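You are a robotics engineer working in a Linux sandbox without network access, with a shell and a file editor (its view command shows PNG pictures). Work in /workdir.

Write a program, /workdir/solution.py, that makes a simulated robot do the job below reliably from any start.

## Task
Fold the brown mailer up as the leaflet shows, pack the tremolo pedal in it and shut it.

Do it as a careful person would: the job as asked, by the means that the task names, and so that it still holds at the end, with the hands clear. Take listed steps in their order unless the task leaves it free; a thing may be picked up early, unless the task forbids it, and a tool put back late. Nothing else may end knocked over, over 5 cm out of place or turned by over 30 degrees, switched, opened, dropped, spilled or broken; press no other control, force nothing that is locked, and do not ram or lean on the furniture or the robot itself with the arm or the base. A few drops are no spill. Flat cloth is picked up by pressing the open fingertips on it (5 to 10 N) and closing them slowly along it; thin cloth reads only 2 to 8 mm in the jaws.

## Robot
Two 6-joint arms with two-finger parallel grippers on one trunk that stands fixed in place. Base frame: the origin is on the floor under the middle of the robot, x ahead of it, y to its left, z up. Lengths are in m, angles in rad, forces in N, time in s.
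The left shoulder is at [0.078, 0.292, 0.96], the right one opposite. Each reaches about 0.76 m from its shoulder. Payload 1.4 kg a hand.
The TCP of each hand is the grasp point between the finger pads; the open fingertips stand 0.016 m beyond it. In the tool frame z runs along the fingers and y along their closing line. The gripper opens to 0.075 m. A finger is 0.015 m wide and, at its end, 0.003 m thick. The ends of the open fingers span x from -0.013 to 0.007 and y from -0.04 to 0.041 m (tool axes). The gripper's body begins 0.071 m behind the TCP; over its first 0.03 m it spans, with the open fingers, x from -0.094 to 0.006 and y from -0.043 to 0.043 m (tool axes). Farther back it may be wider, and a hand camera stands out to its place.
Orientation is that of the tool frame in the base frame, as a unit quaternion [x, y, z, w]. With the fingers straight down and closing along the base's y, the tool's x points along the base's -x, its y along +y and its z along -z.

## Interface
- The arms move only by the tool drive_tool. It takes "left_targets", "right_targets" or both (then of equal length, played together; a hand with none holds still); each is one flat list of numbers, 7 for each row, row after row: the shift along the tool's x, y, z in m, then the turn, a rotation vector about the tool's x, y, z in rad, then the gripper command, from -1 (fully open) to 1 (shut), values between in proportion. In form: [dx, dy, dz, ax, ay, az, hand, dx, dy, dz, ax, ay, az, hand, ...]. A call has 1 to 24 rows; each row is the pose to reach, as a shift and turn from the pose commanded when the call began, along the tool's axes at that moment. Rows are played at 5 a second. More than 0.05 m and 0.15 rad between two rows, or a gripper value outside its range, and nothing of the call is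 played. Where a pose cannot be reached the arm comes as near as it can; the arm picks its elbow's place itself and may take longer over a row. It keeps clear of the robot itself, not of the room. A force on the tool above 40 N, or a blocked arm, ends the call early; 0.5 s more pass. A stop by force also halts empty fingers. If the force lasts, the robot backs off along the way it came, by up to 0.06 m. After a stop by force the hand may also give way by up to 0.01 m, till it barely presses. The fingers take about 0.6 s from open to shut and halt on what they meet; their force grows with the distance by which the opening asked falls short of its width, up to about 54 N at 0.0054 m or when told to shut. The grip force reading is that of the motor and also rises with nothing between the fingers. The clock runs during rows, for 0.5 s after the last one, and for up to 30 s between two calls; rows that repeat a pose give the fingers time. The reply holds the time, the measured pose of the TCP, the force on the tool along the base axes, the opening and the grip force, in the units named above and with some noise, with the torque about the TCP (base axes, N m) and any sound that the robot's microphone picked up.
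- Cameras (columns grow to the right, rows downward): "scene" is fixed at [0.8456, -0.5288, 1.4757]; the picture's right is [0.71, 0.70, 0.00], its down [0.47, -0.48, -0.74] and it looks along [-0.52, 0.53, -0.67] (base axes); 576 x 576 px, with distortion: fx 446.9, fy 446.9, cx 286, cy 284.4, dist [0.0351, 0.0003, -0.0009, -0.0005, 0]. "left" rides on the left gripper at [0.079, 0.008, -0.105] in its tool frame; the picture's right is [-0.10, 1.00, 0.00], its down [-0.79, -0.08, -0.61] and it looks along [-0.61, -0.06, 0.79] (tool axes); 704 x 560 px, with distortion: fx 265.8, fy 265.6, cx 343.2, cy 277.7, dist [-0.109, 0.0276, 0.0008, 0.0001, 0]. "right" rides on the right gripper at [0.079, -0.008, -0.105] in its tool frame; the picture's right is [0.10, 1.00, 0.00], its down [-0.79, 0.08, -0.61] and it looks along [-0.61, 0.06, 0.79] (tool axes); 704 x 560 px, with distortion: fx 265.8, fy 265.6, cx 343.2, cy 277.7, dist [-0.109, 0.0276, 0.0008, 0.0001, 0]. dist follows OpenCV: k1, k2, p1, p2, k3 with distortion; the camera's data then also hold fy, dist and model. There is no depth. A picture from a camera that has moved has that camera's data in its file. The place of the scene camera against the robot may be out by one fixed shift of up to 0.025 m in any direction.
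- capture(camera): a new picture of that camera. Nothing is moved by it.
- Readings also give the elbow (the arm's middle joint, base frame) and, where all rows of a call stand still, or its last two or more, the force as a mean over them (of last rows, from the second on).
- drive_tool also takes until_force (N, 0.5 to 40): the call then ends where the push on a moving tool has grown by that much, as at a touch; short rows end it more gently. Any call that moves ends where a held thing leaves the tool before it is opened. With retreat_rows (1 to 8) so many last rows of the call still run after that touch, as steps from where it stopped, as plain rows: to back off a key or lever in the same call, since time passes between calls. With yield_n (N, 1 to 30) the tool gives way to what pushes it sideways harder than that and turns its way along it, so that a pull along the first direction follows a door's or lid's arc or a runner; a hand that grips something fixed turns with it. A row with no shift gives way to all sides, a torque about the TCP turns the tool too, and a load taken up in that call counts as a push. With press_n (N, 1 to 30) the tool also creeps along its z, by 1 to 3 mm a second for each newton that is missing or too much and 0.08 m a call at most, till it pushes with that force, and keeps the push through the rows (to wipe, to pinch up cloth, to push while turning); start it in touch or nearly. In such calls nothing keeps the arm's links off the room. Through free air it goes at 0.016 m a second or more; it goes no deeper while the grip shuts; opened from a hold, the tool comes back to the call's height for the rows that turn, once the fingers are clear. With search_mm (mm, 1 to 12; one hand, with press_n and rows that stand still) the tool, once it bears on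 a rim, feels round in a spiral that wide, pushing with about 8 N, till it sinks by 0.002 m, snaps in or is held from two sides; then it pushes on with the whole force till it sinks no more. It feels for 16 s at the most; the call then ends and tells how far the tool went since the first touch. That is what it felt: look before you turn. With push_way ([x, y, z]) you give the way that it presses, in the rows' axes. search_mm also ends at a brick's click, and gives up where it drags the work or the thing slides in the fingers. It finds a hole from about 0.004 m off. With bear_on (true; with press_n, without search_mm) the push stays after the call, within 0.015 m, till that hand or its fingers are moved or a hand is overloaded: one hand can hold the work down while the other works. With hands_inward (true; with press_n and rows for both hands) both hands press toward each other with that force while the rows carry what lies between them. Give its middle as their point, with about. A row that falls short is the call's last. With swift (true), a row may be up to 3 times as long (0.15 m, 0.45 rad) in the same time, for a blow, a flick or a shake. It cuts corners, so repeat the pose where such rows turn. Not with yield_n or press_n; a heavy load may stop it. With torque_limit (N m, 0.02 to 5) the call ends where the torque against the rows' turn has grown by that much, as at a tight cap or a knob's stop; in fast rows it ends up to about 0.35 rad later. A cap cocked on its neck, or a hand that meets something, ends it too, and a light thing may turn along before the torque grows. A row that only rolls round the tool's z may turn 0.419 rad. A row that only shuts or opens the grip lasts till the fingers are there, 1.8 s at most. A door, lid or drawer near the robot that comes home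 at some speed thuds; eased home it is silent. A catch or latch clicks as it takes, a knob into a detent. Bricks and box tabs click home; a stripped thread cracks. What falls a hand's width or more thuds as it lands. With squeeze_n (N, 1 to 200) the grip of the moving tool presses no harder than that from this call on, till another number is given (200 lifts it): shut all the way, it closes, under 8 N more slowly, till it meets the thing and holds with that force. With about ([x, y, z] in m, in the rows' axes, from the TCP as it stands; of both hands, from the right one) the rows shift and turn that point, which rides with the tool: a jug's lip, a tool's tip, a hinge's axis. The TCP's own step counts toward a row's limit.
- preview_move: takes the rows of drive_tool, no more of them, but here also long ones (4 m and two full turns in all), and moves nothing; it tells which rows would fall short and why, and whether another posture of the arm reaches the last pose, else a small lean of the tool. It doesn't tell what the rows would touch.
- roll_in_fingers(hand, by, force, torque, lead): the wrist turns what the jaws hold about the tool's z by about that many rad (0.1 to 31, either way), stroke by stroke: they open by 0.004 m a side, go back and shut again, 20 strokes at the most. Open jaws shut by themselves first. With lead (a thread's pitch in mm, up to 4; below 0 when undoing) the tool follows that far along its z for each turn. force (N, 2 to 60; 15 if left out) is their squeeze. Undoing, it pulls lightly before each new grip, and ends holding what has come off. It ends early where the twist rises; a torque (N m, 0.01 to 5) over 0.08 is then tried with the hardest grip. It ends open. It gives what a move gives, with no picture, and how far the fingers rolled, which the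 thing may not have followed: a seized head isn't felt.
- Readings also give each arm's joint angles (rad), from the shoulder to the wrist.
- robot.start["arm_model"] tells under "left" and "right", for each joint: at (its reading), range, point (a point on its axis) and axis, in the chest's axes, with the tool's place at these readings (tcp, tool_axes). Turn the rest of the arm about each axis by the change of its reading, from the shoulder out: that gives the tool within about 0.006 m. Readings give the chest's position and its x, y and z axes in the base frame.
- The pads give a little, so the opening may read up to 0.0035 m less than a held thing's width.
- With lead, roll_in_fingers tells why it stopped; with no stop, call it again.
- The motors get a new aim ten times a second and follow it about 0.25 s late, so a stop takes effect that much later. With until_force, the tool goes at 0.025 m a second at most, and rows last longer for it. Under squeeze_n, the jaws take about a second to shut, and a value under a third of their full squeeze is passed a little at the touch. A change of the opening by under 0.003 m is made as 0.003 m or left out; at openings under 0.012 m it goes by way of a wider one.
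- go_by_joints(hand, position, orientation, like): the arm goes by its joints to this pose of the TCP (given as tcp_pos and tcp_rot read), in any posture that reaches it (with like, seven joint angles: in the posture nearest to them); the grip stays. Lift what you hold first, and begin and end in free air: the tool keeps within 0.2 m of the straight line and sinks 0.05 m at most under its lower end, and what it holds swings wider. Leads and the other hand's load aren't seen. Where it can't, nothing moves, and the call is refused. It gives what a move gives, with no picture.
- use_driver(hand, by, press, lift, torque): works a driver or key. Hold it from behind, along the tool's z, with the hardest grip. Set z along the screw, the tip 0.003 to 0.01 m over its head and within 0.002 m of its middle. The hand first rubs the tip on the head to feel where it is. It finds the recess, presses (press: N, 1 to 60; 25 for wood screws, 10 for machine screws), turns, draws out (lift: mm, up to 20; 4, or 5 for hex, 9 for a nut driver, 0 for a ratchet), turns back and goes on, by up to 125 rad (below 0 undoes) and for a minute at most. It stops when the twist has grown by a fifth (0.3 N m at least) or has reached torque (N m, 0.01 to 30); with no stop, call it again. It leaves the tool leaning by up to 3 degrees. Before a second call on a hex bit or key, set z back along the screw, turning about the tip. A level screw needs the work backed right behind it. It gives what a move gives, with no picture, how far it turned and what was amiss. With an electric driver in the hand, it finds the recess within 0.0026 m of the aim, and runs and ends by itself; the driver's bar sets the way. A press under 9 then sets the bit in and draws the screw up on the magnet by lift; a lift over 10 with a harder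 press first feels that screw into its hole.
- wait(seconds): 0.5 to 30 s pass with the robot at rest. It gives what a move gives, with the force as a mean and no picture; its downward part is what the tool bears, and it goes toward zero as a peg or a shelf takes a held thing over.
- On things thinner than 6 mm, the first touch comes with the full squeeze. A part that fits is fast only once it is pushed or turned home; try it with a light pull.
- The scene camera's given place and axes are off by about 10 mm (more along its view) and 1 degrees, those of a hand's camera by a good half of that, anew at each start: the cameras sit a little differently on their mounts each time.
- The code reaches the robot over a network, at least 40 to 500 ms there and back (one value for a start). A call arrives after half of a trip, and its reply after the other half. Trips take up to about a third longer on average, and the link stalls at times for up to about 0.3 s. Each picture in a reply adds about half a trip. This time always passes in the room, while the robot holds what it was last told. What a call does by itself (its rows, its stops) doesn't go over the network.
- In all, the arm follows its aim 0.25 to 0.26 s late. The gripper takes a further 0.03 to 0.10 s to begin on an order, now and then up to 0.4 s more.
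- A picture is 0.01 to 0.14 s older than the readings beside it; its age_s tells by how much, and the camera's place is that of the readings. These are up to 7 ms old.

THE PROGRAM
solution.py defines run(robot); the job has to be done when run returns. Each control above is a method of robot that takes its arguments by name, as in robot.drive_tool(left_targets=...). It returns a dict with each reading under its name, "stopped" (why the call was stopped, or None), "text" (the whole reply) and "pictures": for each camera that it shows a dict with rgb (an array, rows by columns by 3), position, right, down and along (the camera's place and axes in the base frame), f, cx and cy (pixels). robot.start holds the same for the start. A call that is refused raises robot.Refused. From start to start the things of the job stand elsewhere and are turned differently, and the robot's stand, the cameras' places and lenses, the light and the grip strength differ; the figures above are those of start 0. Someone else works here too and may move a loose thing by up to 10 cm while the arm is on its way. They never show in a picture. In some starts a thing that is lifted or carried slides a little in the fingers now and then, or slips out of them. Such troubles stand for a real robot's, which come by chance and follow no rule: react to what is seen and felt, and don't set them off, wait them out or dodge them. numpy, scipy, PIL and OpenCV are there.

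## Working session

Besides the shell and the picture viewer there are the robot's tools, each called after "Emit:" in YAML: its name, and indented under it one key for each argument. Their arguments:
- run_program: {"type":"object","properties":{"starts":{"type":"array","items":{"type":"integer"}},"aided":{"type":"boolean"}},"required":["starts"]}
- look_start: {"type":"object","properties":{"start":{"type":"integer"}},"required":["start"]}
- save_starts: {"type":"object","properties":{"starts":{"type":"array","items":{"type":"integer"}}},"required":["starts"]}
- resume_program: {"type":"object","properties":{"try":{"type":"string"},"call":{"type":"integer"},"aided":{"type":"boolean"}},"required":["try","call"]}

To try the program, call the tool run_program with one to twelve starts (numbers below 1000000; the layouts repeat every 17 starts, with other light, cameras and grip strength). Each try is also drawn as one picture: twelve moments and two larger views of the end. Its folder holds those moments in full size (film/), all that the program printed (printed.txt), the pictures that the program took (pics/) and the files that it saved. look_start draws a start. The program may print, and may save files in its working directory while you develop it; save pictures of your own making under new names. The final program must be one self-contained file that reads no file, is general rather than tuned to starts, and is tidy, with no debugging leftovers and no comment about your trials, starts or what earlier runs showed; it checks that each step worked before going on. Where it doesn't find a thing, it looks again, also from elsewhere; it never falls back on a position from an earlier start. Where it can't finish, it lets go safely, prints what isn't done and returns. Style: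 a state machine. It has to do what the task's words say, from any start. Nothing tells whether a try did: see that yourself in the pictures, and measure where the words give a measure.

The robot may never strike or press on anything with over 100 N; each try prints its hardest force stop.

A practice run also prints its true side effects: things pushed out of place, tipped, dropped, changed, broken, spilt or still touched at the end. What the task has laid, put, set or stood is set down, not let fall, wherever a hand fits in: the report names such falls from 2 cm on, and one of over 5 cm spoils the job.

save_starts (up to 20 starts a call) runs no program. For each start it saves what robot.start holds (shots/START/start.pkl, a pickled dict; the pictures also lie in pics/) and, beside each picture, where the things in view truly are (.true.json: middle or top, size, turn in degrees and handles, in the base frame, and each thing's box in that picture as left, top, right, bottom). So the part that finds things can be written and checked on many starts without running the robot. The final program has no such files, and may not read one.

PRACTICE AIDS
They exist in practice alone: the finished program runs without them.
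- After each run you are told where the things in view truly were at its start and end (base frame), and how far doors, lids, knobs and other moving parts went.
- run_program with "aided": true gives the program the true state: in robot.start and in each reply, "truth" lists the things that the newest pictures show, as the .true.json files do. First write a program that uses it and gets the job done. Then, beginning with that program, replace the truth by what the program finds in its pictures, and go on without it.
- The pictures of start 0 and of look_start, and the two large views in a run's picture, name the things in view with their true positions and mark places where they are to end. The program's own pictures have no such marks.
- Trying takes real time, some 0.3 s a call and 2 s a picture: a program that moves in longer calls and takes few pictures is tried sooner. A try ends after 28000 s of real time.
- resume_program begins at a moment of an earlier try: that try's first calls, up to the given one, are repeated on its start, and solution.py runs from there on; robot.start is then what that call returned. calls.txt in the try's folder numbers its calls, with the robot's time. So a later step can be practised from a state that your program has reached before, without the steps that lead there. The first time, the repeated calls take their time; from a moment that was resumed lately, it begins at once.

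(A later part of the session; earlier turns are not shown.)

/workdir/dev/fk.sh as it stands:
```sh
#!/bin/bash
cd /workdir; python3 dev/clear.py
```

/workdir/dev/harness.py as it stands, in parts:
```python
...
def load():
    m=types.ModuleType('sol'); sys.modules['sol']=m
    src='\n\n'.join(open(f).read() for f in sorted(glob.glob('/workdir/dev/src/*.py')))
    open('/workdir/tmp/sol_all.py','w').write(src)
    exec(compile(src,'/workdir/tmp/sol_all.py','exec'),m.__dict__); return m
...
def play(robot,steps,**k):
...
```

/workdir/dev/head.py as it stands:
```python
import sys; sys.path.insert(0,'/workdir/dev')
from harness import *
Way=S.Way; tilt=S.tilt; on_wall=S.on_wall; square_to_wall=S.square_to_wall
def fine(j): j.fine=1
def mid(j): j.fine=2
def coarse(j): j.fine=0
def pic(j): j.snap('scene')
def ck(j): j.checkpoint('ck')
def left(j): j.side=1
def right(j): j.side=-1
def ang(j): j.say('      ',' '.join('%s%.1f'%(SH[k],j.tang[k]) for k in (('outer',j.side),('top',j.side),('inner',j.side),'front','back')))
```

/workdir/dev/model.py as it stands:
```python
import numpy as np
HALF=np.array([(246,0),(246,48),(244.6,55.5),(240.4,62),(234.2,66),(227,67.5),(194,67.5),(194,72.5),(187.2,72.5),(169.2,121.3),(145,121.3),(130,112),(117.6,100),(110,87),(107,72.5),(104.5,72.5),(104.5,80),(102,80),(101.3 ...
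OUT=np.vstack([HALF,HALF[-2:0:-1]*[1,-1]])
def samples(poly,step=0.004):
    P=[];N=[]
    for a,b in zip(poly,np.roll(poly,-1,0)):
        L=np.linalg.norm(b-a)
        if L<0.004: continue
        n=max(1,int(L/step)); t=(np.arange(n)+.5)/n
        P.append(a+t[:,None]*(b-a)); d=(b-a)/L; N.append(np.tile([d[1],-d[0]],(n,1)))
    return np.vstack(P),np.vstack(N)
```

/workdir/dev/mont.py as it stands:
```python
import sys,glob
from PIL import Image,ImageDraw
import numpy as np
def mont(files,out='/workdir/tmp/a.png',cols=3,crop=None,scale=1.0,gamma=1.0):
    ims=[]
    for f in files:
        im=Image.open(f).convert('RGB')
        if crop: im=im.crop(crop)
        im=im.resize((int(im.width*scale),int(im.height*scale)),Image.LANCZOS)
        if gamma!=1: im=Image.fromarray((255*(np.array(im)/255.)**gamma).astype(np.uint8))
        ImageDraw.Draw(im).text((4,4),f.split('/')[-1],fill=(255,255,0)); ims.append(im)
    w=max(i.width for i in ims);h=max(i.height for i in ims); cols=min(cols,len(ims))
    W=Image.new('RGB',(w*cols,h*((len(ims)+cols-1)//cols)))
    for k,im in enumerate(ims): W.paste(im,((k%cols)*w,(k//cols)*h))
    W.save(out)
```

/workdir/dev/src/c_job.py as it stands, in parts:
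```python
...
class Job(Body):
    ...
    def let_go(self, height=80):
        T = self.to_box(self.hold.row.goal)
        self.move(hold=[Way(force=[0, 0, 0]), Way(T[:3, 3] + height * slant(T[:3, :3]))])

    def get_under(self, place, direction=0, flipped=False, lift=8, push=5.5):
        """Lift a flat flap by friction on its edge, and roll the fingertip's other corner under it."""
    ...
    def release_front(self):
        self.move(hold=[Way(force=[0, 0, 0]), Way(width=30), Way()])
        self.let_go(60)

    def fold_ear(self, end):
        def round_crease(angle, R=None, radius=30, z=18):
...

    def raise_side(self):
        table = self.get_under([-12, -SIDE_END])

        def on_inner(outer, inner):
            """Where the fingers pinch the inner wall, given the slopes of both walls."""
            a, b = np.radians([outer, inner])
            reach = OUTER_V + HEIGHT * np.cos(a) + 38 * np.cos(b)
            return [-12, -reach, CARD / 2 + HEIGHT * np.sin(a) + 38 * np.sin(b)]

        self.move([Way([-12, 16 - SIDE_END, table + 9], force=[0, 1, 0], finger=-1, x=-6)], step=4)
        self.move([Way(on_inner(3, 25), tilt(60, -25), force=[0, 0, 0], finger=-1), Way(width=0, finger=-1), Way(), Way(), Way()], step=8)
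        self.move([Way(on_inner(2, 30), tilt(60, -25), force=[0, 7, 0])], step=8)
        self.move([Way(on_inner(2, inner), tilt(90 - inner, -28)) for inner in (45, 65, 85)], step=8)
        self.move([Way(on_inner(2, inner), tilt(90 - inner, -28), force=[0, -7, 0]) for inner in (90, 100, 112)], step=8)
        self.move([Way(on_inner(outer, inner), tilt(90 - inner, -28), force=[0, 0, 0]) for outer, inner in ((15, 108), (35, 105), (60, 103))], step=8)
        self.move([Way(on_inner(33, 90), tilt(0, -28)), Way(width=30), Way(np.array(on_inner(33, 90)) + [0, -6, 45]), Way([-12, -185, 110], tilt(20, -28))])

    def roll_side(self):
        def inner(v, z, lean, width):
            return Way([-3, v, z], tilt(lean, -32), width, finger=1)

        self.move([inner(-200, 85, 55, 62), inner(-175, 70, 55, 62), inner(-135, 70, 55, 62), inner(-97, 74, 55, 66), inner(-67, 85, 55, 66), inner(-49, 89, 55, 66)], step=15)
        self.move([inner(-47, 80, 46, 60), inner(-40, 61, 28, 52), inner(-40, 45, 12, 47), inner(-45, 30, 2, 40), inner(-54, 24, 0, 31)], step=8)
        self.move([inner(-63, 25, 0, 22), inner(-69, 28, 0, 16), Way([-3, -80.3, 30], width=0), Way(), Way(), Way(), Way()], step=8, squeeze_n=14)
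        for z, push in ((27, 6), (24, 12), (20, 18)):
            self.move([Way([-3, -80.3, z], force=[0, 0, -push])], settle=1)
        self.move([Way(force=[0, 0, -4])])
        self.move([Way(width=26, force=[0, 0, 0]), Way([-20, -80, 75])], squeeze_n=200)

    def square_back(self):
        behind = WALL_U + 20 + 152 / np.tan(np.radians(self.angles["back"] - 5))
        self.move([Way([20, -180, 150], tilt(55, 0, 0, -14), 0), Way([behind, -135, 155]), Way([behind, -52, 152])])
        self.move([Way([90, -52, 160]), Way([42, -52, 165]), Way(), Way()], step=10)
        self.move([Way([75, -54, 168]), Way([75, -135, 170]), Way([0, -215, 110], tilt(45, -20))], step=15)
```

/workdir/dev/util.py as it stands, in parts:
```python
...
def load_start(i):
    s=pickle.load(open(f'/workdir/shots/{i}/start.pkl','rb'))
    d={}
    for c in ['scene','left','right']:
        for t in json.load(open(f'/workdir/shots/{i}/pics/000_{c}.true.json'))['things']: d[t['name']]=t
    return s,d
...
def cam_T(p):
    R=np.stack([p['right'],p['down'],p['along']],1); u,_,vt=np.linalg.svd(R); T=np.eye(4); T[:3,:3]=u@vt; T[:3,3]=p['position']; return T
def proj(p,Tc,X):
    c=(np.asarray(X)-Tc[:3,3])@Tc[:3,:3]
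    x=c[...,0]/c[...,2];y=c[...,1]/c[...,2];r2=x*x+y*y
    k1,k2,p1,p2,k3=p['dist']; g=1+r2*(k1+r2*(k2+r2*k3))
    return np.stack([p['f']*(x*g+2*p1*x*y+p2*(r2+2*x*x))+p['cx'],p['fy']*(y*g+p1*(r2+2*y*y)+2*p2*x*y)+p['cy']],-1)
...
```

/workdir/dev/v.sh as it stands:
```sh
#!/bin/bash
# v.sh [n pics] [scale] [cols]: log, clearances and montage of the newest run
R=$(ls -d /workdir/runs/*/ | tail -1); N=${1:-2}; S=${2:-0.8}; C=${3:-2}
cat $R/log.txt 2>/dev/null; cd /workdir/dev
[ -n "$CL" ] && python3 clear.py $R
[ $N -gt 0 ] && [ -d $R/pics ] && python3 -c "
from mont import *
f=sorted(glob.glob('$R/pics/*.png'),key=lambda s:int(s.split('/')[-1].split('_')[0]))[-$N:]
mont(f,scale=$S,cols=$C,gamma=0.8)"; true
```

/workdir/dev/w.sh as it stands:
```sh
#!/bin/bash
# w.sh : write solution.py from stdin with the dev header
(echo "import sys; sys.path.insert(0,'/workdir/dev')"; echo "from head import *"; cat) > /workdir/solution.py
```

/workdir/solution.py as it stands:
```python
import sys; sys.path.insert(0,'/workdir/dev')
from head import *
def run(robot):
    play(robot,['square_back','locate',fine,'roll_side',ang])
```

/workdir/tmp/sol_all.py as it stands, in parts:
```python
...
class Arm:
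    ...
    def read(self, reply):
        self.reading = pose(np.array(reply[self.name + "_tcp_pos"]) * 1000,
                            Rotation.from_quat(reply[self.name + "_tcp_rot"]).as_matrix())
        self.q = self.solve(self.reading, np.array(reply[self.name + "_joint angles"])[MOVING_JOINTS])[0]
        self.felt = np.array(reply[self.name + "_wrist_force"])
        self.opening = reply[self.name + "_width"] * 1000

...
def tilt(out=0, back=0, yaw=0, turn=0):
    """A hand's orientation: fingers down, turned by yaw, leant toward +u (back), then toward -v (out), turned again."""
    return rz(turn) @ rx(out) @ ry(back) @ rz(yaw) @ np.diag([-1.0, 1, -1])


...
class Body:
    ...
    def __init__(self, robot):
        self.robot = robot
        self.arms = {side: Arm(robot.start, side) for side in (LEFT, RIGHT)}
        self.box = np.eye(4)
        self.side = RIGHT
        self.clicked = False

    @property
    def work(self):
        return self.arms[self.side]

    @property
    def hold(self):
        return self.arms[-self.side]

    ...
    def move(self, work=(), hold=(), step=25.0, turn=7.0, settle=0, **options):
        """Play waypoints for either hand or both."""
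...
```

```bash
cd /workdir; dev/v.sh 0
```

```text
76 square_bac: R[144,-53,154] F[-3,-1,0] w0 
77 square_bac: R[41,-53,163] F[3,0,-1] w0 box[0,0,0,2,2] B93 L2
78 square_bac: R[-2,-215,110] F[2,0,0] w0 B88
== square_back call 79 t=225 lfe-15 F90 rfe92 ri16 rt38 ro24 lbe-15 B88 rbe92 lw25
== locate call 80 t=226 lfe-15 F90 rfe92 ri16 rt38 ro24 lbe-15 B88 rbe92 lw25
81 roll_side: R[-3,-201,85] F[-1,0,1] w62 ri16
82 roll_side: R[-3,-176,72] F[0,1,1] w62 
83 roll_side: R[-2,-138,70] F[-1,-1,1] w62 ri18 rt44 ro32
84 roll_side: R[-2,-98,74] F[0,-2,1] w66 ri22 rt60 ro52
85 roll_side: R[-4,-68,84] F[1,-1,-1] w66 ro66
86 roll_side: R[-3,-52,86] F[0,-2,-1] w66 ri21 rt51 ro79
87 roll_side: R[-2,-48,80] F[0,0,0] w60 rt56 ro82
88 roll_side: R[-2,-39,63] F[-1,-1,1] w52 ri26 rt67 ro90
89 roll_side: R[0,-37,48] F[-1,-1,1] w49 ri29 rt81
90 roll_side: R[1,-43,33] F[-1,-1,1] w40 ri33 rt99
91 roll_side: R[1,-52,28] F[-1,0,1] w29 ri49
92 roll_side: g5 R[2,-62,27] F[1,1,2] w22 ri60 rbe91
93 roll_side: g9 R[1,-66,28] F[3,2,-2] w20 rfe89 ri63 rt97 ro89 rbe90
94 roll_side: g13 R[0,-75,29] F[3,2,-5] w20 box[-1,-1,0,2,2] F91 ri65 rt96
95 roll_side: g12 R[0,-75,29] F[2,1,-5] w20 box[-1,-1,0,2,2] 
96 roll_side: g13 R[0,-75,29] F[3,2,-5] w20 box[-1,-1,0,2,2] 
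97 roll_side: g12 R[0,-75,30] F[3,3,-4] w20 box[-1,-1,0,2,2] 
98 roll_side: g12 R[0,-75,30] F[3,2,-4] w20 box[-1,-1,0,2,2] 
99 roll_side: g10 R[-1,-76,27] F[2,2,2] w19 ri69 rt94
100 roll_side: g10 R[-2,-77,24] F[-2,0,16] w19 F90
101 roll_side: g13 R[-5,-78,19] F[-3,0,22] w20 
102 roll_side: g14 R[0,-76,23] F[-2,0,8] w20 
103 roll_side: R[0,-78,23] F[0,1,1] w26 ri85 rt79
104 roll_side: R[-20,-80,73] F[1,0,-2] w26 ri48 rt57 ro58 B86
== roll_side call 105 t=256 lfe-15 F90 rfe89 ri48 rt57 ro58 lbe-15 B86 rbe89 lw25
       ro58.1 rt57.3 ri48.2 F90.1 B86.1
```

```bash
cd /workdir; python3 - <<'E'
s=open('dev/src/c_job.py').read()
a=s.index('    def raise_side'); b=s.index('    def roll_side')
s=s[:a]+'''    def raise_side(self):
        """Pinch the inner wall, fold it up against the table, then lift the outer wall by it."""
        table = self.get_under([-12, -SIDE_END])

        def on_inner(outer, inner, back=-28, **rest):
            a, b = np.radians([outer, inner])
            reach = OUTER_V + (INNER_V - OUTER_V) * np.cos(a) + 32 * np.cos(b)
            return Way([-12, -reach, CARD / 2 + (INNER_V - OUTER_V) * np.sin(a) + 32 * np.sin(b)], tilt(min(60, 90 - inner), back), **rest)

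        self.move([Way([-12, 16 - SIDE_END, table + 9], force=[0, 1, 0], finger=-1, x=-6)], step=4)
        self.move([on_inner(5, 25, -25, force=[0, 0, 0], finger=-1), Way(width=0, finger=-1), Way(), Way(), Way()], step=8)
        self.move([on_inner(0, 30, -25, force=[0, 0, -8])], step=8)
        self.move([on_inner(0, inner) for inner in (45, 65, 85, 100, 112)], step=8, settle=3)
        self.move([on_inner(outer, inner, force=[0, 0, 0]) for outer, inner in ((15, 106), (35, 103), (60, 105))], step=8)
        self.move([on_inner(33, 90), Way(width=30), Way([-12, -145, 115]), Way([-12, -185, 110], tilt(20, -28))])

'''+s[b:]
open('dev/src/c_job.py','w').write(s)
E
dev/w.sh <<'E'
def run(robot):
    play(robot,[right,'hold_front','locate','raise_side','square_back','locate',mid,'roll_side',ang])
E
dev/fk.sh;  dev/w.sh <<'E'
def run(robot):
    play(robot,[mid,'raise_side','locate','square_back','locate',fine,'roll_side',ang])
E
```

```text
(no output)
```

Emit:
resume_program:
  try: "065_start15"
  call: 63
  aided: true

```text
start 15: the program ran to its end; ended at 255 s after 41 calls; force stops 0; side effects: pedal box front is still touched; pedal box right side is still touched; pedal box right roll is still touched; pedal box right inner is still touched; picture: runs/067_start15/film.png
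truly, at the start (base frame, m): brown mailer middle [0.38, 0.055, 0.741], turned -80.0 degrees; tremolo pedal middle [0.605, -0.161, 0.756], turned 73.0 degrees; brown mailer inside top [0.384, 0.055, 0.743], turned -80.0 degrees; brown mailer left front ear middle [0.29, 0.141, 0.741], turned to -0.0 degrees (shut 90.0, open 0.0); brown mailer left outer wall middle [0.361, 0.166, 0.741], turned to -0.0 degrees (shut 90.0, open 0.0); brown mailer front wall middle [0.306, 0.042, 0.741], turned to 0.0 degrees (shut 90.0, open 0.0); brown mailer right front ear middle [0.324, -0.056, 0.741], turned to -0.0 degrees (shut 90.0, open 0.0); brown mailer left wall top middle [0.355, 0.198, 0.741], turned to -0.0 degrees (shut 90.0, open 0.0); brown mailer right inner wall middle [0.41, -0.119, 0.741], turned to -0.0 degrees (shut 90.0, open 0.0); brown mailer right wall top middle [0.404, -0.088, 0.741], turned to -0.0 degrees (shut 90.0, open 0.0); brown mailer right outer wall middle [0.399, -0.056, 0.741], turned to -0.0 degrees (shut 90.0, open 0.0); brown mailer left inner wall middle [0.35, 0.229, 0.741], turned to -0.0 degrees (shut 90.0, open 0.0); brown mailer left back ear middle [0.436, 0.166, 0.741], turned to 0.0 degrees (shut 90.0, open 0.0); brown mailer back wall middle [0.454, 0.068, 0.741], turned to -0.0 degrees (shut 90.0, open 0.0); brown mailer right back ear middle [0.469, -0.031, 0.741], turned to 0.0 degrees (shut 90.0, open 0.0); brown mailer left lid wing middle [0.511, 0.172, 0.741], turned to 0.0 degrees (shut 90.0, open 0.0)
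truly, at the end (base frame, m): brown mailer middle [0.386, 0.033, 0.764], turned -84.0 degrees; tremolo pedal middle [0.605, -0.161, 0.756], turned 73.0 degrees; brown mailer inside top [0.39, 0.034, 0.766], turned -84.0 degrees; brown mailer right front ear middle [0.367, -0.041, 0.805], turned to 91.8 degrees (shut 90.0, open 0.0); brown mailer right inner wall middle [0.388, -0.029, 0.847], turned to 96.5 degrees (shut 90.0, open 0.0); brown mailer right outer wall middle [0.393, -0.052, 0.811], turned to 70.3 degrees (shut 90.0, open 0.0); brown mailer right wall top middle [0.392, -0.056, 0.843], turned to -0.9 degrees (shut 90.0, open 0.0); brown mailer right back ear middle [0.42, -0.036, 0.811], turned to 87.1 degrees (shut 90.0, open 0.0); brown mailer front wall middle [0.339, 0.034, 0.789], turned to 93.3 degrees (shut 90.0, open 0.0); brown mailer left front ear middle [0.325, 0.13, 0.767], turned to -11.6 degrees (shut 90.0, open 0.0); brown mailer left outer wall middle [0.374, 0.143, 0.746], turned to 10.2 degrees (shut 90.0, open 0.0); brown mailer right lid wing middle [0.437, -0.03, 0.887], turned to -1.1 degrees (shut 90.0, open 0.0); brown mailer back wall middle [0.431, 0.045, 0.796], turned to 87.3 degrees (shut 90.0, open 0.0); brown mailer left lid wing middle [0.409, 0.148, 0.848], turned to 24.7 degrees (shut 90.0, open 0.0); brown mailer left back ear middle [0.426, 0.142, 0.774], turned to -14.7 degrees (shut 90.0, open 0.0); brown mailer lid middle [0.427, 0.06, 0.868], turned to 0.9 degrees (shut 90.0, open 0.0)
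truly, parts that move: brown mailer left front ear turns from 90 (shut) to 0 (open) degrees: -0 at the start, -14.8 to -0 on the way, -11.6 at the end; brown mailer left outer wall turns from 90 (shut) to 0 (open) degrees: -0 at the start, -0 to 10.2 on the way, 10.2 at the end; brown mailer front wall turns from 90 (shut) to 0 (open) degrees: 0 at the start, 0 to 93.3 on the way, 93.3 at the end; brown mailer right front ear turns from 90 (shut) to 0 (open) degrees: -0 at the start, -14.8 to 163.3 on the way, 91.8 at the end; brown mailer left wall top turns from 90 (shut) to 0 (open) degrees: -0 at the start, -0 to -0 on the way, 0 at the end; brown mailer right inner wall turns from 90 (shut) to 0 (open) degrees: -0 at the start, -0.2 to 113.6 on the way, 96.5 at the end; brown mailer right wall top turns from 90 (shut) to 0 (open) degrees: -0 at the start, -4.9 to 11 on the way, -0.9 at the end; brown mailer right outer wall turns from 90 (shut) to 0 (open) degrees: -0 at the start, -0.1 to 73.2 on the way, 70.3 at the end
```

```bash
cd /workdir; dev/v.sh 0
```

```text
64 get_under: R[-12,-210,8] F[0,-1,1] w40 L0
65 get_under: R[-12,-210,-3] F[1,0,4] w40 
66 get_under: R[-14,-198,10] F[-1,-1,1] w40 ri2 rt3 ro5
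67 raise_side: R[-14,-188,7] F[1,0,-2] w40 ro6
68 raise_side: g52 R[-13,-175,22] F[0,2,1] w2 ri12 rt11
69 raise_side: g52 R[-13,-176,14] F[-1,2,5] w2 ri20 rt10 ro0
70 raise_side: g52 R[-16,-135,28] F[-1,-1,7] w2 box[0,0,0,2,2] F92 ri108 rt3
71 raise_side: g51 R[-15,-106,87] F[-1,-2,-2] w2 ri43 rt1 ro60
72 raise_side: R[-13,-186,110] F[1,1,0] w30 F90 ri56 ro26 B68
== raise_side call 73 t=211 lfe-15 F90 rfe92 ri56 ro26 lbe-15 B68 rbe92 lw25
== locate call 74 t=212 lfe-15 F90 rfe92 ri56 ro26 lbe-15 B68 rbe92 lw25
75 square_bac: R[141,-53,153] F[2,0,0] w0 
76 square_bac: R[42,-53,164] F[2,0,-1] w0 box[0,0,0,2,2] F92 B93
77 square_bac: R[-1,-214,109] F[0,0,0] w0 F90 B88
== square_back call 78 t=225 lfe-15 F90 rfe92 ri56 ro26 lbe-15 B88 rbe92 lw25
== locate call 79 t=226 lfe-15 F90 rfe92 ri56 ro26 lbe-15 B88 rbe92 lw25
80 roll_side: R[-3,-201,85] F[0,0,1] w62 
81 roll_side: R[-4,-175,72] F[0,-1,1] w62 
82 roll_side: R[-3,-136,69] F[0,-1,1] w62 ri62 rt2 ro34
83 roll_side: R[-2,-98,73] F[-1,-2,1] w66 ri83 rt6 ro54
84 roll_side: R[-4,-68,83] F[1,-2,1] w67 ri89 rt4 ro52
85 roll_side: g5 R[-1,-59,74] F[-1,-5,0] w66 ri80 rt0 ro48
86 roll_side: g7 R[-6,-57,66] F[0,-1,-1] w60 box[-1,0,0,1,2] F92 ri91 rt-2
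87 roll_side: g51 R[-6,-48,53] F[1,-1,-2] w58 ri98 rt-5 ro61
88 roll_side: g50 R[-6,-42,42] F[1,1,0] w58 box[-1,0,0,1,2] rt-3 ro73
89 roll_side: g50 R[-6,-50,29] F[-3,-2,3] w58 box[0,0,0,1,2] ri103 rt5 ro72
90 roll_side: g49 R[-6,-63,23] F[0,-2,4] w58 ri113 ro66
91 roll_side: g18 R[-4,-69,24] F[1,-1,1] w58 F90 rt6 ro64
92 roll_side: g17 R[-3,-71,25] F[2,1,0] w58 ri109 ro66
93 roll_side: g17 R[-4,-79,27] F[0,0,0] w58 box[0,0,0,1,2] F92 ri108
94 roll_side: g18 R[-4,-79,28] F[0,1,0] w58 box[0,0,0,2,2] 
95 roll_side: g18 R[-4,-79,28] F[0,1,0] w58 box[0,0,0,2,2] 
96 roll_side: g17 R[-4,-79,28] F[0,1,0] w58 box[0,0,0,2,2] ro67
97 roll_side: g18 R[-4,-78,28] F[1,1,-1] w58 box[0,0,0,2,2] 
98 roll_side: g17 R[-6,-81,24] F[1,0,2] w58 box[0,0,0,1,2] ri112 ro62
99 roll_side: g17 R[-6,-82,21] F[-2,0,11] w58 F90 rbe90
100 roll_side: g10 R[-8,-84,12] F[2,0,10] w58 rbe88
101 roll_side: g10 R[-7,-82,16] F[0,0,0] w58 F91
102 roll_side: g50 R[-5,-82,18] F[-1,1,0] w57 ri114 rt3 ro64 rbe87
103 roll_side: g51 R[-20,-77,67] F[5,1,-17] w57 box[-7,-20,-3,13,23] lfe-12 lo10 F93 ri96 rt-1 ro70
== roll_side call 104 t=255 lfe-12 lo10 F93 rfe92 ri96 ro70 lbe-15 B87 rbe87 lw25
       ro70.3 rt-0.9 ri96.5 F93.3 B87.3
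```

```bash
cd /workdir; python3 - <<'E'
s=open('dev/src/c_job.py').read()
a=s.index('        self.move([inner(-200, 85'); b=s.index('        self.move([inner(-63, 25')
s=s[:a]+'''        self.move([Way([-3, -185, 40], tilt(68, -32), 0), Way([-3, -150, 12]), Way([-3, -125, 14]), Way([-3, -100, 28]), Way([-3, -83, 32], force=[0, 2, 0]),
                   Way(), Way(), Way([-3, -150, 30], force=[0, 0, 0])], step=12)
        self.move([inner(-150, 78, 68, 58), inner(-110, 78, 68, 58), inner(-88, 78, 68, 58), inner(-78, 75, 65, 55), inner(-66, 72, 56, 51),
                   inner(-52, 67, 44, 49), inner(-44, 58, 33, 49), inner(-41, 45, 15, 46), inner(-45, 32, 3, 40), inner(-54, 24, 0, 31)], step=9)
'''+s[b:]
open('dev/src/c_job.py','w').write(s)
E
dev/w.sh <<'E'
def run(robot):
    play(robot,[right,'hold_front','locate','raise_side','square_back','locate',mid,'roll_side',ang])
E
dev/fk.sh;  dev/w.sh <<'E'
def run(robot):
    play(robot,[fine,'roll_side',ang])
E
```

```text
21 roll_side r.plate table -6
```

Emit:
resume_program:
  try: "067_start15"
  call: 79
  aided: true

```text
start 15: the program ran to its end; ended at 266 s after 32 calls; force stops 0; side effects: pedal box front is still touched; pedal box right inner is still touched; picture: runs/068_start15/film.png
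truly, at the start (base frame, m): brown mailer middle [0.38, 0.055, 0.741], turned -80.0 degrees; tremolo pedal middle [0.605, -0.161, 0.756], turned 73.0 degrees; brown mailer inside top [0.384, 0.055, 0.743], turned -80.0 degrees; brown mailer left front ear middle [0.29, 0.141, 0.741], turned to -0.0 degrees (shut 90.0, open 0.0); brown mailer left outer wall middle [0.361, 0.166, 0.741], turned to -0.0 degrees (shut 90.0, open 0.0); brown mailer front wall middle [0.306, 0.042, 0.741], turned to 0.0 degrees (shut 90.0, open 0.0); brown mailer right front ear middle [0.324, -0.056, 0.741], turned to -0.0 degrees (shut 90.0, open 0.0); brown mailer left wall top middle [0.355, 0.198, 0.741], turned to -0.0 degrees (shut 90.0, open 0.0); brown mailer right inner wall middle [0.41, -0.119, 0.741], turned to -0.0 degrees (shut 90.0, open 0.0); brown mailer right wall top middle [0.404, -0.088, 0.741], turned to -0.0 degrees (shut 90.0, open 0.0); brown mailer right outer wall middle [0.399, -0.056, 0.741], turned to -0.0 degrees (shut 90.0, open 0.0); brown mailer left inner wall middle [0.35, 0.229, 0.741], turned to -0.0 degrees (shut 90.0, open 0.0); brown mailer left back ear middle [0.436, 0.166, 0.741], turned to 0.0 degrees (shut 90.0, open 0.0); brown mailer back wall middle [0.454, 0.068, 0.741], turned to -0.0 degrees (shut 90.0, open 0.0); brown mailer right back ear middle [0.469, -0.031, 0.741], turned to 0.0 degrees (shut 90.0, open 0.0); brown mailer left lid wing middle [0.511, 0.172, 0.741], turned to 0.0 degrees (shut 90.0, open 0.0)
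truly, at the end (base frame, m): brown mailer middle [0.39, 0.054, 0.742], turned -81.0 degrees; tremolo pedal middle [0.605, -0.161, 0.756], turned 73.0 degrees; brown mailer inside top [0.394, 0.054, 0.743], turned -81.0 degrees; brown mailer right inner wall middle [0.404, -0.035, 0.804], turned to 78.0 degrees (shut 90.0, open 0.0); brown mailer front wall middle [0.344, 0.047, 0.77], turned to 90.2 degrees (shut 90.0, open 0.0); brown mailer right wall top middle [0.408, -0.062, 0.793], turned to 30.8 degrees (shut 90.0, open 0.0); brown mailer left front ear middle [0.324, 0.144, 0.769], turned to -14.7 degrees (shut 90.0, open 0.0); brown mailer right front ear middle [0.376, -0.029, 0.769], turned to 89.0 degrees (shut 90.0, open 0.0); brown mailer right outer wall middle [0.405, -0.045, 0.766], turned to 55.1 degrees (shut 90.0, open 0.0); brown mailer right back ear middle [0.43, -0.021, 0.77], turned to 89.1 degrees (shut 90.0, open 0.0); brown mailer right lid wing middle [0.456, -0.03, 0.844], turned to -1.1 degrees (shut 90.0, open 0.0); brown mailer left outer wall middle [0.373, 0.165, 0.742], turned to 0.8 degrees (shut 90.0, open 0.0); brown mailer back wall middle [0.438, 0.061, 0.771], turned to 86.2 degrees (shut 90.0, open 0.0); brown mailer lid middle [0.442, 0.062, 0.844], turned to 0.8 degrees (shut 90.0, open 0.0); brown mailer left back ear middle [0.428, 0.16, 0.769], turned to -14.6 degrees (shut 90.0, open 0.0); brown mailer left lid wing middle [0.42, 0.15, 0.844], turned to 24.7 degrees (shut 90.0, open 0.0)
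truly, parts that move: brown mailer left front ear turns from 90 (shut) to 0 (open) degrees: -0 at the start, -14.7 to -0 on the way, -14.7 at the end; brown mailer left outer wall turns from 90 (shut) to 0 (open) degrees: -0 at the start, -0 to 0.8 on the way, 0.8 at the end; brown mailer front wall turns from 90 (shut) to 0 (open) degrees: 0 at the start, 0 to 91.8 on the way, 90.2 at the end; brown mailer right front ear turns from 90 (shut) to 0 (open) degrees: -0 at the start, -0 to 91.8 on the way, 89 at the end; brown mailer left wall top turns from 90 (shut) to 0 (open) degrees: -0 at the start, -0 to -0 on the way, 0 at the end; brown mailer right inner wall turns from 90 (shut) to 0 (open) degrees: -0 at the start, -0.2 to 138.5 on the way, 78 at the end; brown mailer right wall top turns from 90 (shut) to 0 (open) degrees: -0 at the start, -0.2 to 60 on the way, 30.8 at the end; brown mailer right outer wall turns from 90 (shut) to 0 (open) degrees: -0 at the start, -0.1 to 90.5 on the way, 55.1 at the end
```

```bash
cd /workdir; dev/v.sh 0
```

```text
80 roll_side: R[-2,-186,39] F[0,-1,1] w0 
81 roll_side: R[-5,-150,13] F[1,0,1] w0 
82 roll_side: R[-5,-126,13] F[1,-1,1] w0 
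83 roll_side: R[-3,-103,23] F[1,-2,0] w0 ro55
84 roll_side: R[-4,-85,29] F[-1,-2,-2] w0 ro90
85 roll_side: R[-4,-85,29] F[0,-4,-1] w0 
86 roll_side: R[-4,-85,29] F[1,-4,-1] w0 
87 roll_side: R[-3,-152,30] F[-1,0,-1] w0 ro46
88 roll_side: R[-1,-151,77] F[0,0,-2] w58 
89 roll_side: R[-3,-110,79] F[0,0,1] w58 ro57
90 roll_side: R[-4,-89,79] F[0,-1,1] w58 ri66 rt3 ro69
91 roll_side: R[-3,-78,77] F[0,0,0] w55 ri73 rt4 ro75
92 roll_side: R[-3,-66,74] F[0,-1,0] w52 ri75 ro84
93 roll_side: R[-1,-51,69] F[1,0,0] w49 ri82 rt6 ro90
94 roll_side: R[-1,-43,60] F[0,0,-1] w49 ri94 rt8
95 roll_side: R[0,-40,48] F[-2,-1,0] w45 ri107 rt9
96 roll_side: R[0,-43,35] F[-1,-1,1] w39 ri123
97 roll_side: R[0,-53,27] F[0,-1,2] w30 rfe90 ri138 rbe90
98 roll_side: g9 R[1,-62,27] F[0,1,3] w22 ri138 rt18
99 roll_side: g11 R[0,-66,28] F[1,0,-4] w20 ri135 rt24
100 roll_side: g13 R[-1,-76,29] F[3,2,-3] w17 ri133 rt30
101 roll_side: g9 R[-1,-76,29] F[2,2,-4] w16 ri131 rt33
102 roll_side: g8 R[-1,-77,29] F[2,1,-4] w15 ri130 rt37
103 roll_side: g10 R[-1,-77,29] F[2,-1,-4] w14 ri129 rt40
104 roll_side: g8 R[-2,-77,29] F[1,2,-6] w13 ri127 rt42
105 roll_side: g11 R[-2,-79,26] F[2,0,2] w11 ri125 rt50 lbe-15
106 roll_side: g7 R[-5,-80,21] F[0,1,8] w10 ri122 rt56
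107 roll_side: g25 R[-6,-82,18] F[-2,-1,22] w8 ri120 rt59
108 roll_side: g25 R[-2,-81,21] F[-3,0,10] w8 
109 roll_side: R[-3,-79,20] F[0,0,0] w26 ri119 rt48
110 roll_side: R[-19,-82,73] F[1,0,-1] w25 rfe89 ri78 rt31 ro55 B86
== roll_side call 111 t=266 lfe-15 F90 rfe89 ri78 rt31 ro55 lbe-15 B86 rbe89 lw25
       ro55.1 rt30.8 ri78.1 F90.2 B86.2
```

```bash
cd /workdir; python3 - <<'E'
s=open('dev/src/c_job.py').read()
a=s.index('    def raise_side'); b=s.index('    def square_back')
s=s[:a]+'''    def raise_side(self):
        """Pinch the inner wall and break all three creases of the side by it."""
        table = self.get_under([-12, -SIDE_END])

        def on_inner(outer, inner, back=-28, **rest):
            a, b = np.radians([outer, inner])
            reach = OUTER_V + HEIGHT * np.cos(a) + 38 * np.cos(b)
            return Way([-12, -reach, CARD / 2 + HEIGHT * np.sin(a) + 38 * np.sin(b)], tilt(min(60, 90 - inner), back), **rest)

        self.move([Way([-12, 16 - SIDE_END, table + 9], force=[0, 1, 0], finger=-1, x=-6)], step=4)
        self.move([on_inner(3, 25, -25, force=[0, 0, 0], finger=-1), Way(width=0, finger=-1), Way(), Way(), Way()], step=8)
        self.move([on_inner(2, 30, -25, force=[0, 7, 0]), on_inner(2, 45), on_inner(2, 65), on_inner(2, 78)], step=8)
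        self.move([on_inner(0, inner, force=[0, -6, -8]) for inner in (82, 100, 113)], step=8)
        self.move([on_inner(outer, inner, force=[0, 0, 0]) for outer, inner in ((15, 108), (35, 105), (60, 105))], step=8)
        self.move([on_inner(33, 90), Way(width=30), Way([-12, -140, 115]), Way([-12, -185, 110], tilt(20, -28))])

    def roll_side(self):
        def inner(v, z, lean, width):
            return Way([-3, v, z], tilt(lean, -32), width, finger=1)

        self.move([Way([-3, -185, 40], tilt(55, -32), 0), Way([-3, -150, 14]), Way([-3, -125, 15]), Way([-3, -100, 28]), Way([-3, -85, 32], force=[0, 2, 0]),
                   Way(), Way([-3, -150, 35], force=[0, 0, 0])], step=12)
        self.move([inner(-150, 78, 62, 58), inner(-110, 78, 62, 58), inner(-88, 78, 62, 58), inner(-66, 74, 56, 52),
                   inner(-52, 67, 44, 49), inner(-44, 58, 33, 49), inner(-41, 45, 15, 46), inner(-44, 30, 3, 41), inner(-51, 20, 0, 34)], step=9)
        self.move([inner(-60, 14, 0, 25), inner(-68, 14, 0, 17), Way([-3, -80.3, 16], width=8), Way(), Way(), Way()], step=8)
        for z, push in ((14, 6), (12, 12), (10, 18), (8, 24)):
            self.move([Way([-3, -80.3, z], force=[0, 0, -push])], settle=1)
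        self.move([Way(force=[0, 0, -2])])
        self.move([Way(width=26, force=[0, 0, 0]), Way([-20, -80, 75])])

'''+s[b:]
open('dev/src/c_job.py','w').write(s)
E
dev/w.sh <<'E'
def run(robot):
    play(robot,[right,'hold_front','locate','raise_side','square_back','locate',mid,'roll_side',ang])
E
dev/fk.sh;  dev/w.sh <<'E'
def run(robot):
    play(robot,[mid,'raise_side','locate','square_back','locate',mid,'roll_side',ang])
E
```

```text
(no output)
```

Emit:
resume_program:
  try: "065_start15"
  call: 63
  aided: true

```text
start 15: the program ran to its end; ended at 252 s after 28 calls; force stops 0; side effects: pedal box front is still touched; picture: runs/069_start15/film.png
truly, at the start (base frame, m): brown mailer middle [0.38, 0.055, 0.741], turned -80.0 degrees; tremolo pedal middle [0.605, -0.161, 0.756], turned 73.0 degrees; brown mailer inside top [0.384, 0.055, 0.743], turned -80.0 degrees; brown mailer left front ear middle [0.29, 0.141, 0.741], turned to -0.0 degrees (shut 90.0, open 0.0); brown mailer left outer wall middle [0.361, 0.166, 0.741], turned to -0.0 degrees (shut 90.0, open 0.0); brown mailer front wall middle [0.306, 0.042, 0.741], turned to 0.0 degrees (shut 90.0, open 0.0); brown mailer right front ear middle [0.324, -0.056, 0.741], turned to -0.0 degrees (shut 90.0, open 0.0); brown mailer left wall top middle [0.355, 0.198, 0.741], turned to -0.0 degrees (shut 90.0, open 0.0); brown mailer right inner wall middle [0.41, -0.119, 0.741], turned to -0.0 degrees (shut 90.0, open 0.0); brown mailer right wall top middle [0.404, -0.088, 0.741], turned to -0.0 degrees (shut 90.0, open 0.0); brown mailer right outer wall middle [0.399, -0.056, 0.741], turned to -0.0 degrees (shut 90.0, open 0.0); brown mailer left inner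 wall middle [0.35, 0.229, 0.741], turned to -0.0 degrees (shut 90.0, open 0.0); brown mailer left back ear middle [0.436, 0.166, 0.741], turned to 0.0 degrees (shut 90.0, open 0.0); brown mailer back wall middle [0.454, 0.068, 0.741], turned to -0.0 degrees (shut 90.0, open 0.0); brown mailer right back ear middle [0.469, -0.031, 0.741], turned to 0.0 degrees (shut 90.0, open 0.0); brown mailer left lid wing middle [0.511, 0.172, 0.741], turned to 0.0 degrees (shut 90.0, open 0.0)
truly, at the end (base frame, m): brown mailer middle [0.391, 0.055, 0.742], turned -81.0 degrees; tremolo pedal middle [0.605, -0.161, 0.756], turned 73.0 degrees; brown mailer inside top [0.395, 0.056, 0.743], turned -81.0 degrees; brown mailer right wall top middle [0.404, -0.024, 0.8], turned to 84.1 degrees (shut 90.0, open 0.0); brown mailer front wall middle [0.345, 0.047, 0.77], turned to 90.1 degrees (shut 90.0, open 0.0); brown mailer left front ear middle [0.324, 0.145, 0.769], turned to -14.7 degrees (shut 90.0, open 0.0); brown mailer right front ear middle [0.378, -0.028, 0.769], turned to 89.4 degrees (shut 90.0, open 0.0); brown mailer right inner wall middle [0.404, -0.02, 0.772], turned to 95.1 degrees (shut 90.0, open 0.0); brown mailer right outer wall middle [0.405, -0.027, 0.771], turned to 89.5 degrees (shut 90.0, open 0.0); brown mailer right lid wing middle [0.454, -0.029, 0.844], turned to -1.1 degrees (shut 90.0, open 0.0); brown mailer right back ear middle [0.431, -0.02, 0.77], turned to 89.4 degrees (shut 90.0, open 0.0); brown mailer left outer wall middle [0.373, 0.166, 0.742], turned to 0.7 degrees (shut 90.0, open 0.0); brown mailer back wall middle [0.438, 0.063, 0.771], turned to 88.5 degrees (shut 90.0, open 0.0); brown mailer left lid wing middle [0.416,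 0.151, 0.844], turned to 24.7 degrees (shut 90.0, open 0.0); brown mailer left back ear middle [0.427, 0.161, 0.769], turned to -14.7 degrees (shut 90.0, open 0.0); brown mailer lid middle [0.439, 0.063, 0.845], turned to 1.1 degrees (shut 90.0, open 0.0)
truly, parts that move: brown mailer left front ear turns from 90 (shut) to 0 (open) degrees: -0 at the start, -14.7 to -0 on the way, -14.7 at the end; brown mailer left outer wall turns from 90 (shut) to 0 (open) degrees: -0 at the start, -0 to 0.8 on the way, 0.7 at the end; brown mailer front wall turns from 90 (shut) to 0 (open) degrees: 0 at the start, 0 to 92.2 on the way, 90.1 at the end; brown mailer right front ear turns from 90 (shut) to 0 (open) degrees: -0 at the start, -0 to 91.8 on the way, 89.4 at the end; brown mailer left wall top turns from 90 (shut) to 0 (open) degrees: -0 at the start, -0 to -0 on the way, 0 at the end; brown mailer right inner wall turns from 90 (shut) to 0 (open) degrees: -0 at the start, -0.2 to 103.3 on the way, 95.1 at the end; brown mailer right wall top turns from 90 (shut) to 0 (open) degrees: -0 at the start, -0.2 to 98.1 on the way, 84.1 at the end; brown mailer right outer wall turns from 90 (shut) to 0 (open) degrees: -0 at the start, -0 to 90.3 on the way, 89.5 at the end
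```

```bash
cd /workdir; dev/v.sh 0
```

```text
64 get_under: R[-12,-210,9] F[-1,-1,1] w40 L0
65 get_under: R[-13,-210,-3] F[2,0,5] w40 
66 get_under: R[-14,-199,11] F[0,-1,1] w40 ri2 rt3 ro5
67 raise_side: R[-13,-188,7] F[0,0,-2] w40 ro6
68 raise_side: g52 R[-13,-173,23] F[1,2,1] w2 ri12 rt11
69 raise_side: g52 R[-15,-145,41] F[0,-6,1] w2 box[0,0,0,2,2] F92 ri8 rt65 ro4
70 raise_side: g52 R[-15,-134,33] F[0,2,3] w2 F91 ri48 ro0
71 raise_side: g52 R[-15,-103,86] F[-2,-1,-3] w2 ri17 rt28 ro60
72 raise_side: R[-12,-185,109] F[0,0,0] w30 F90 ri21 rt34 ro26
== raise_side call 73 t=211 lfe-15 F90 rfe92 ri21 rt34 ro26 lbe-15 B68 rbe92 lw25
== locate call 74 t=212 lfe-15 F90 rfe92 ri21 rt34 ro26 lbe-15 B68 rbe92 lw25
75 square_bac: R[142,-53,152] F[2,0,0] w0 
76 square_bac: R[42,-53,164] F[2,0,1] w0 box[0,0,0,2,2] F92 B93 L1
77 square_bac: R[-1,-215,109] F[1,-1,0] w0 F90 B88
== square_back call 78 t=225 lfe-15 F90 rfe92 ri21 rt34 ro26 lbe-15 B88 rbe92 lw25
== locate call 79 t=226 lfe-15 F90 rfe92 ri21 rt34 ro26 lbe-15 B88 rbe92 lw25
81 roll_side: R[-2,-150,34] F[0,0,-1] w0 ro39
83 roll_side: R[1,-49,23] F[-1,0,3] w34 ri48 rt98 ro89 B87
84 roll_side: g28 R[2,-80,18] F[1,1,3] w9 rfe89 ri103 rt77 rbe89
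85 roll_side: g28 R[1,-80,17] F[0,1,10] w9 
86 roll_side: g29 R[0,-80,14] F[-4,-2,22] w9 
   !! heard: click
87 roll_side: g28 R[-4,-83,9] F[-4,-1,25] w9 ri100 rt80
88 roll_side: g28 R[-6,-84,6] F[-4,0,30] w9 ri97 rt83 B88
89 roll_side: g29 R[2,-80,15] F[-4,-2,20] w9 ri96 rt85 ro90
90 roll_side: R[-22,-81,72] F[0,0,-1] w26 
== roll_side call 91 t=252 lfe-15 F90 rfe89 ri95 rt84 ro90 lbe-15 B88 rbe89 lw25
       ro89.5 rt84.1 ri95.1 F90.1 B88.5
```

```bash
cd /workdir; python3 - <<'E'
s=open('dev/src/c_job.py').read()
s=s.replace('''        self.move(hold=[Way(force=[0, 0, 0]), Way(width=30), Way()])
        self.let_go(60)
''','''        self.move(hold=[Way(force=[0, 0, 0]), Way(width=30), Way()])
        self.let_go(60)
        self.move(hold=[Way([-30, 160, 110])])
''')
s=s.replace('''        for z, push in ((14, 6), (12, 12), (10, 18), (8, 24)):
            self.move([Way([-3, -80.3, z], force=[0, 0, -push])], settle=1)
        self.move([Way(force=[0, 0, -2])])
        self.move([Way(width=26, force=[0, 0, 0]), Way([-20, -80, 75])])
''','''        self.clicked = False
        for z, push in ((13, 10), (10, 18), (8, 24), (6, 28)):
            done = self.clicked
            self.move([Way([-3, -80.3, z], force=[0, 0, -push])], settle=1)
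            if done:
                break
        self.move([Way(force=[0, 0, -2])])
        self.move([Way(width=26, force=[0, 0, 0]), Way([-20, -80, 75]), Way([-20, -130, 110])])
''')
open('dev/src/c_job.py','w').write(s)
E
dev/w.sh <<'E'
def up(j): j.move([Way([-20, -130, 110],tilt(0,-32))])
def run(robot):
    play(robot,[right,'hold_front',up,'release_front',left,'locate','hold_front','locate',('fold_ear',-1),('fold_ear',1),'set_ears','locate','raise_side','locate','square_back','locate',mid,'roll_side',ang])
E
dev/fk.sh; sed -i "s/right,'hold_front',up/up/" solution.py
```

```text
14 fold_ear l j3 1; l elbow 1; l.cam body 10; cmd l j3 1
15 fold_ear l j3 1; l elbow 1; l.cam body 11; cmd l j3 -0
29 get_under cmd l.cam body 7
30 raise_side cmd l.cam body 8
46 roll_side l elbow 12
```

```bash
cd /workdir; cat dev/top.py; cat dev/util.py; cat dev/mont.py; python3 -c "
import json
d=json.load(open('shots/0/pics/000_scene.true.json')); print([t['name'] for t in d] if isinstance(d,list) else d.keys())"
```

```text
from util import *
from model import OUT
ims=[]
for i in range(17):
    s,d=load_start(i); p=s['pictures']['scene']; Tc=cam_T(p); res=0.003
    x=np.arange(0.95,0.1,-res); y=np.arange(0.6,-0.4,-res); X,Y=np.meshgrid(x,y,indexing='ij')
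    px=proj(p,Tc,np.stack([X,Y,X*0+0.74],-1)).astype(np.float32)
    im=cv2.remap(p['rgb'],px[...,0],px[...,1],cv2.INTER_LINEAR).copy()
    f=lambda P:np.stack([(0.6-P[:,1])/res,(0.95-P[:,0])/res],1).astype(np.int32)
    T=true_frame(d); P=OUT@T[:2,:2].T+T[:2,3]; cv2.polylines(im,[f(P)],True,(255,0,0))
    a=np.radians(10); P=OUT@np.array([[np.cos(a),np.sin(a)],[-np.sin(a),np.cos(a)]])+[0.38,0.07]; cv2.polylines(im,[f(P)],True,(0,255,255))
    cv2.putText(im,'%d u=%d'%(i,(d['brown mailer']['yaw']+90+180)%360-180),(5,15),0,0.5,(255,255,0)); ims.append(im)
    print(i,d['brown mailer']['centre'][:2],round((d['brown mailer']['yaw']+90+180)%360-180),d['tremolo pedal']['centre'][:2],d['tremolo pedal']['yaw'])
ims+= [ims[0]*0]*3
Image.fromarray(np.vstack([np.hstack(ims[k:k+5]) for k in range(0,20,5)])).save('../tmp/a.png')
import json,pickle,numpy as np,cv2
from PIL import Image
def load_pic(path):
    p=json.load(open(path[:-4]+'.json'))
    for k in ['position','right','down','along','dist']: p[k]=np.array(p[k],float)
    p['rgb']=np.array(Image.open(path).convert('RGB'))
    return p
def load_start(i):
    s=pickle.load(open(f'/workdir/shots/{i}/start.pkl','rb'))
    d={}
    for c in ['scene','left','right']:
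        for t in json.load(open(f'/workdir/shots/{i}/pics/000_{c}.true.json'))['things']: d[t['name']]=t
    return s,d
def true_frame(d):
    m=d['brown mailer']; a=np.radians(m['yaw']+90)
    P=[];Q=[]
    T=np.eye(4); T[:3,:3]=[[np.cos(a),-np.sin(a),0],[np.sin(a),np.cos(a),0],[0,0,1]]; T[:3,3]=m['centre']; T[2,3]=0.74
    return T
def cam_T(p):
    R=np.stack([p['right'],p['down'],p['along']],1); u,_,vt=np.linalg.svd(R); T=np.eye(4); T[:3,:3]=u@vt; T[:3,3]=p['position']; return T
def proj(p,Tc,X):
    c=(np.asarray(X)-Tc[:3,3])@Tc[:3,:3]
    x=c[...,0]/c[...,2];y=c[...,1]/c[...,2];r2=x*x+y*y
    k1,k2,p1,p2,k3=p['dist']; g=1+r2*(k1+r2*(k2+r2*k3))
    return np.stack([p['f']*(x*g+2*p1*x*y+p2*(r2+2*x*x))+p['cx'],p['fy']*(y*g+p1*(r2+2*y*y)+2*p2*x*y)+p['cy']],-1)
def rectify(p,Tc,res=0.0003,z=0.003):
    # Tc: camera in mailer frame
    u=np.arange(0.26,-0.12,-res); v=np.arange(0.22,-0.22,-res)
    U,V=np.meshgrid(u,v,indexing='ij')
    px=proj(p,Tc,np.stack([U,V,U*0+z],-1)).astype(np.float32)
    return cv2.remap(p['rgb'],px[...,0],px[...,1],cv2.INTER_CUBIC)
import sys,glob
from PIL import Image,ImageDraw
import numpy as np
def mont(files,out='/workdir/tmp/a.png',cols=3,crop=None,scale=1.0,gamma=1.0):
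    ims=[]
    for f in files:
        im=Image.open(f).convert('RGB')
        if crop: im=im.crop(crop)
        im=im.resize((int(im.width*scale),int(im.height*scale)),Image.LANCZOS)
        if gamma!=1: im=Image.fromarray((255*(np.array(im)/255.)**gamma).astype(np.uint8))
        ImageDraw.Draw(im).text((4,4),f.split('/')[-1],fill=(255,255,0)); ims.append(im)
    w=max(i.width for i in ims);h=max(i.height for i in ims); cols=min(cols,len(ims))
    W=Image.new('RGB',(w*cols,h*((len(ims)+cols-1)//cols)))
    for k,im in enumerate(ims): W.paste(im,((k%cols)*w,(k//cols)*h))
    W.save(out)
dict_keys(['time_s', 'things'])
```

```bash
cd /workdir/dev; cat > top2.py <<'E'
from util import *
from model import OUT
ims=[]
for i in range(17):
    s,d=load_start(i); p=s['pictures']['scene']; Tc=cam_T(p); res=0.0032
    x=np.arange(0.95,0.12,-res); y=np.arange(0.55,-0.4,-res); X,Y=np.meshgrid(x,y,indexing='ij')
    px=proj(p,Tc,np.stack([X,Y,X*0+0.74],-1)).astype(np.float32)
    im=cv2.remap(p['rgb'],px[...,0],px[...,1],cv2.INTER_LINEAR).copy()
    f=lambda P:np.stack([(0.55-P[:,1])/res,(0.95-P[:,0])/res],1).astype(np.int32)
    P=OUT+[0.42,0.04]; cv2.polylines(im,[f(P)],True,(0,255,255))
    for gx in np.arange(.2,.91,.1):
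        for gy in np.arange(-.3,.51,.1): cv2.circle(im,tuple(f(np.array([[gx,gy]]))[0].tolist()),1,(255,0,0) if abs(gy)>.01 else (255,255,0),-1)
    cv2.putText(im,'%d'%i,(5,15),0,0.5,(255,255,0)); ims.append(im)
ims+= [ims[0]*0]
Image.fromarray(np.vstack([np.hstack(ims[k:k+6]) for k in range(0,18,6)])).save('../tmp/a.png')
E
python3 top2.py
```

```text
(no output)
```

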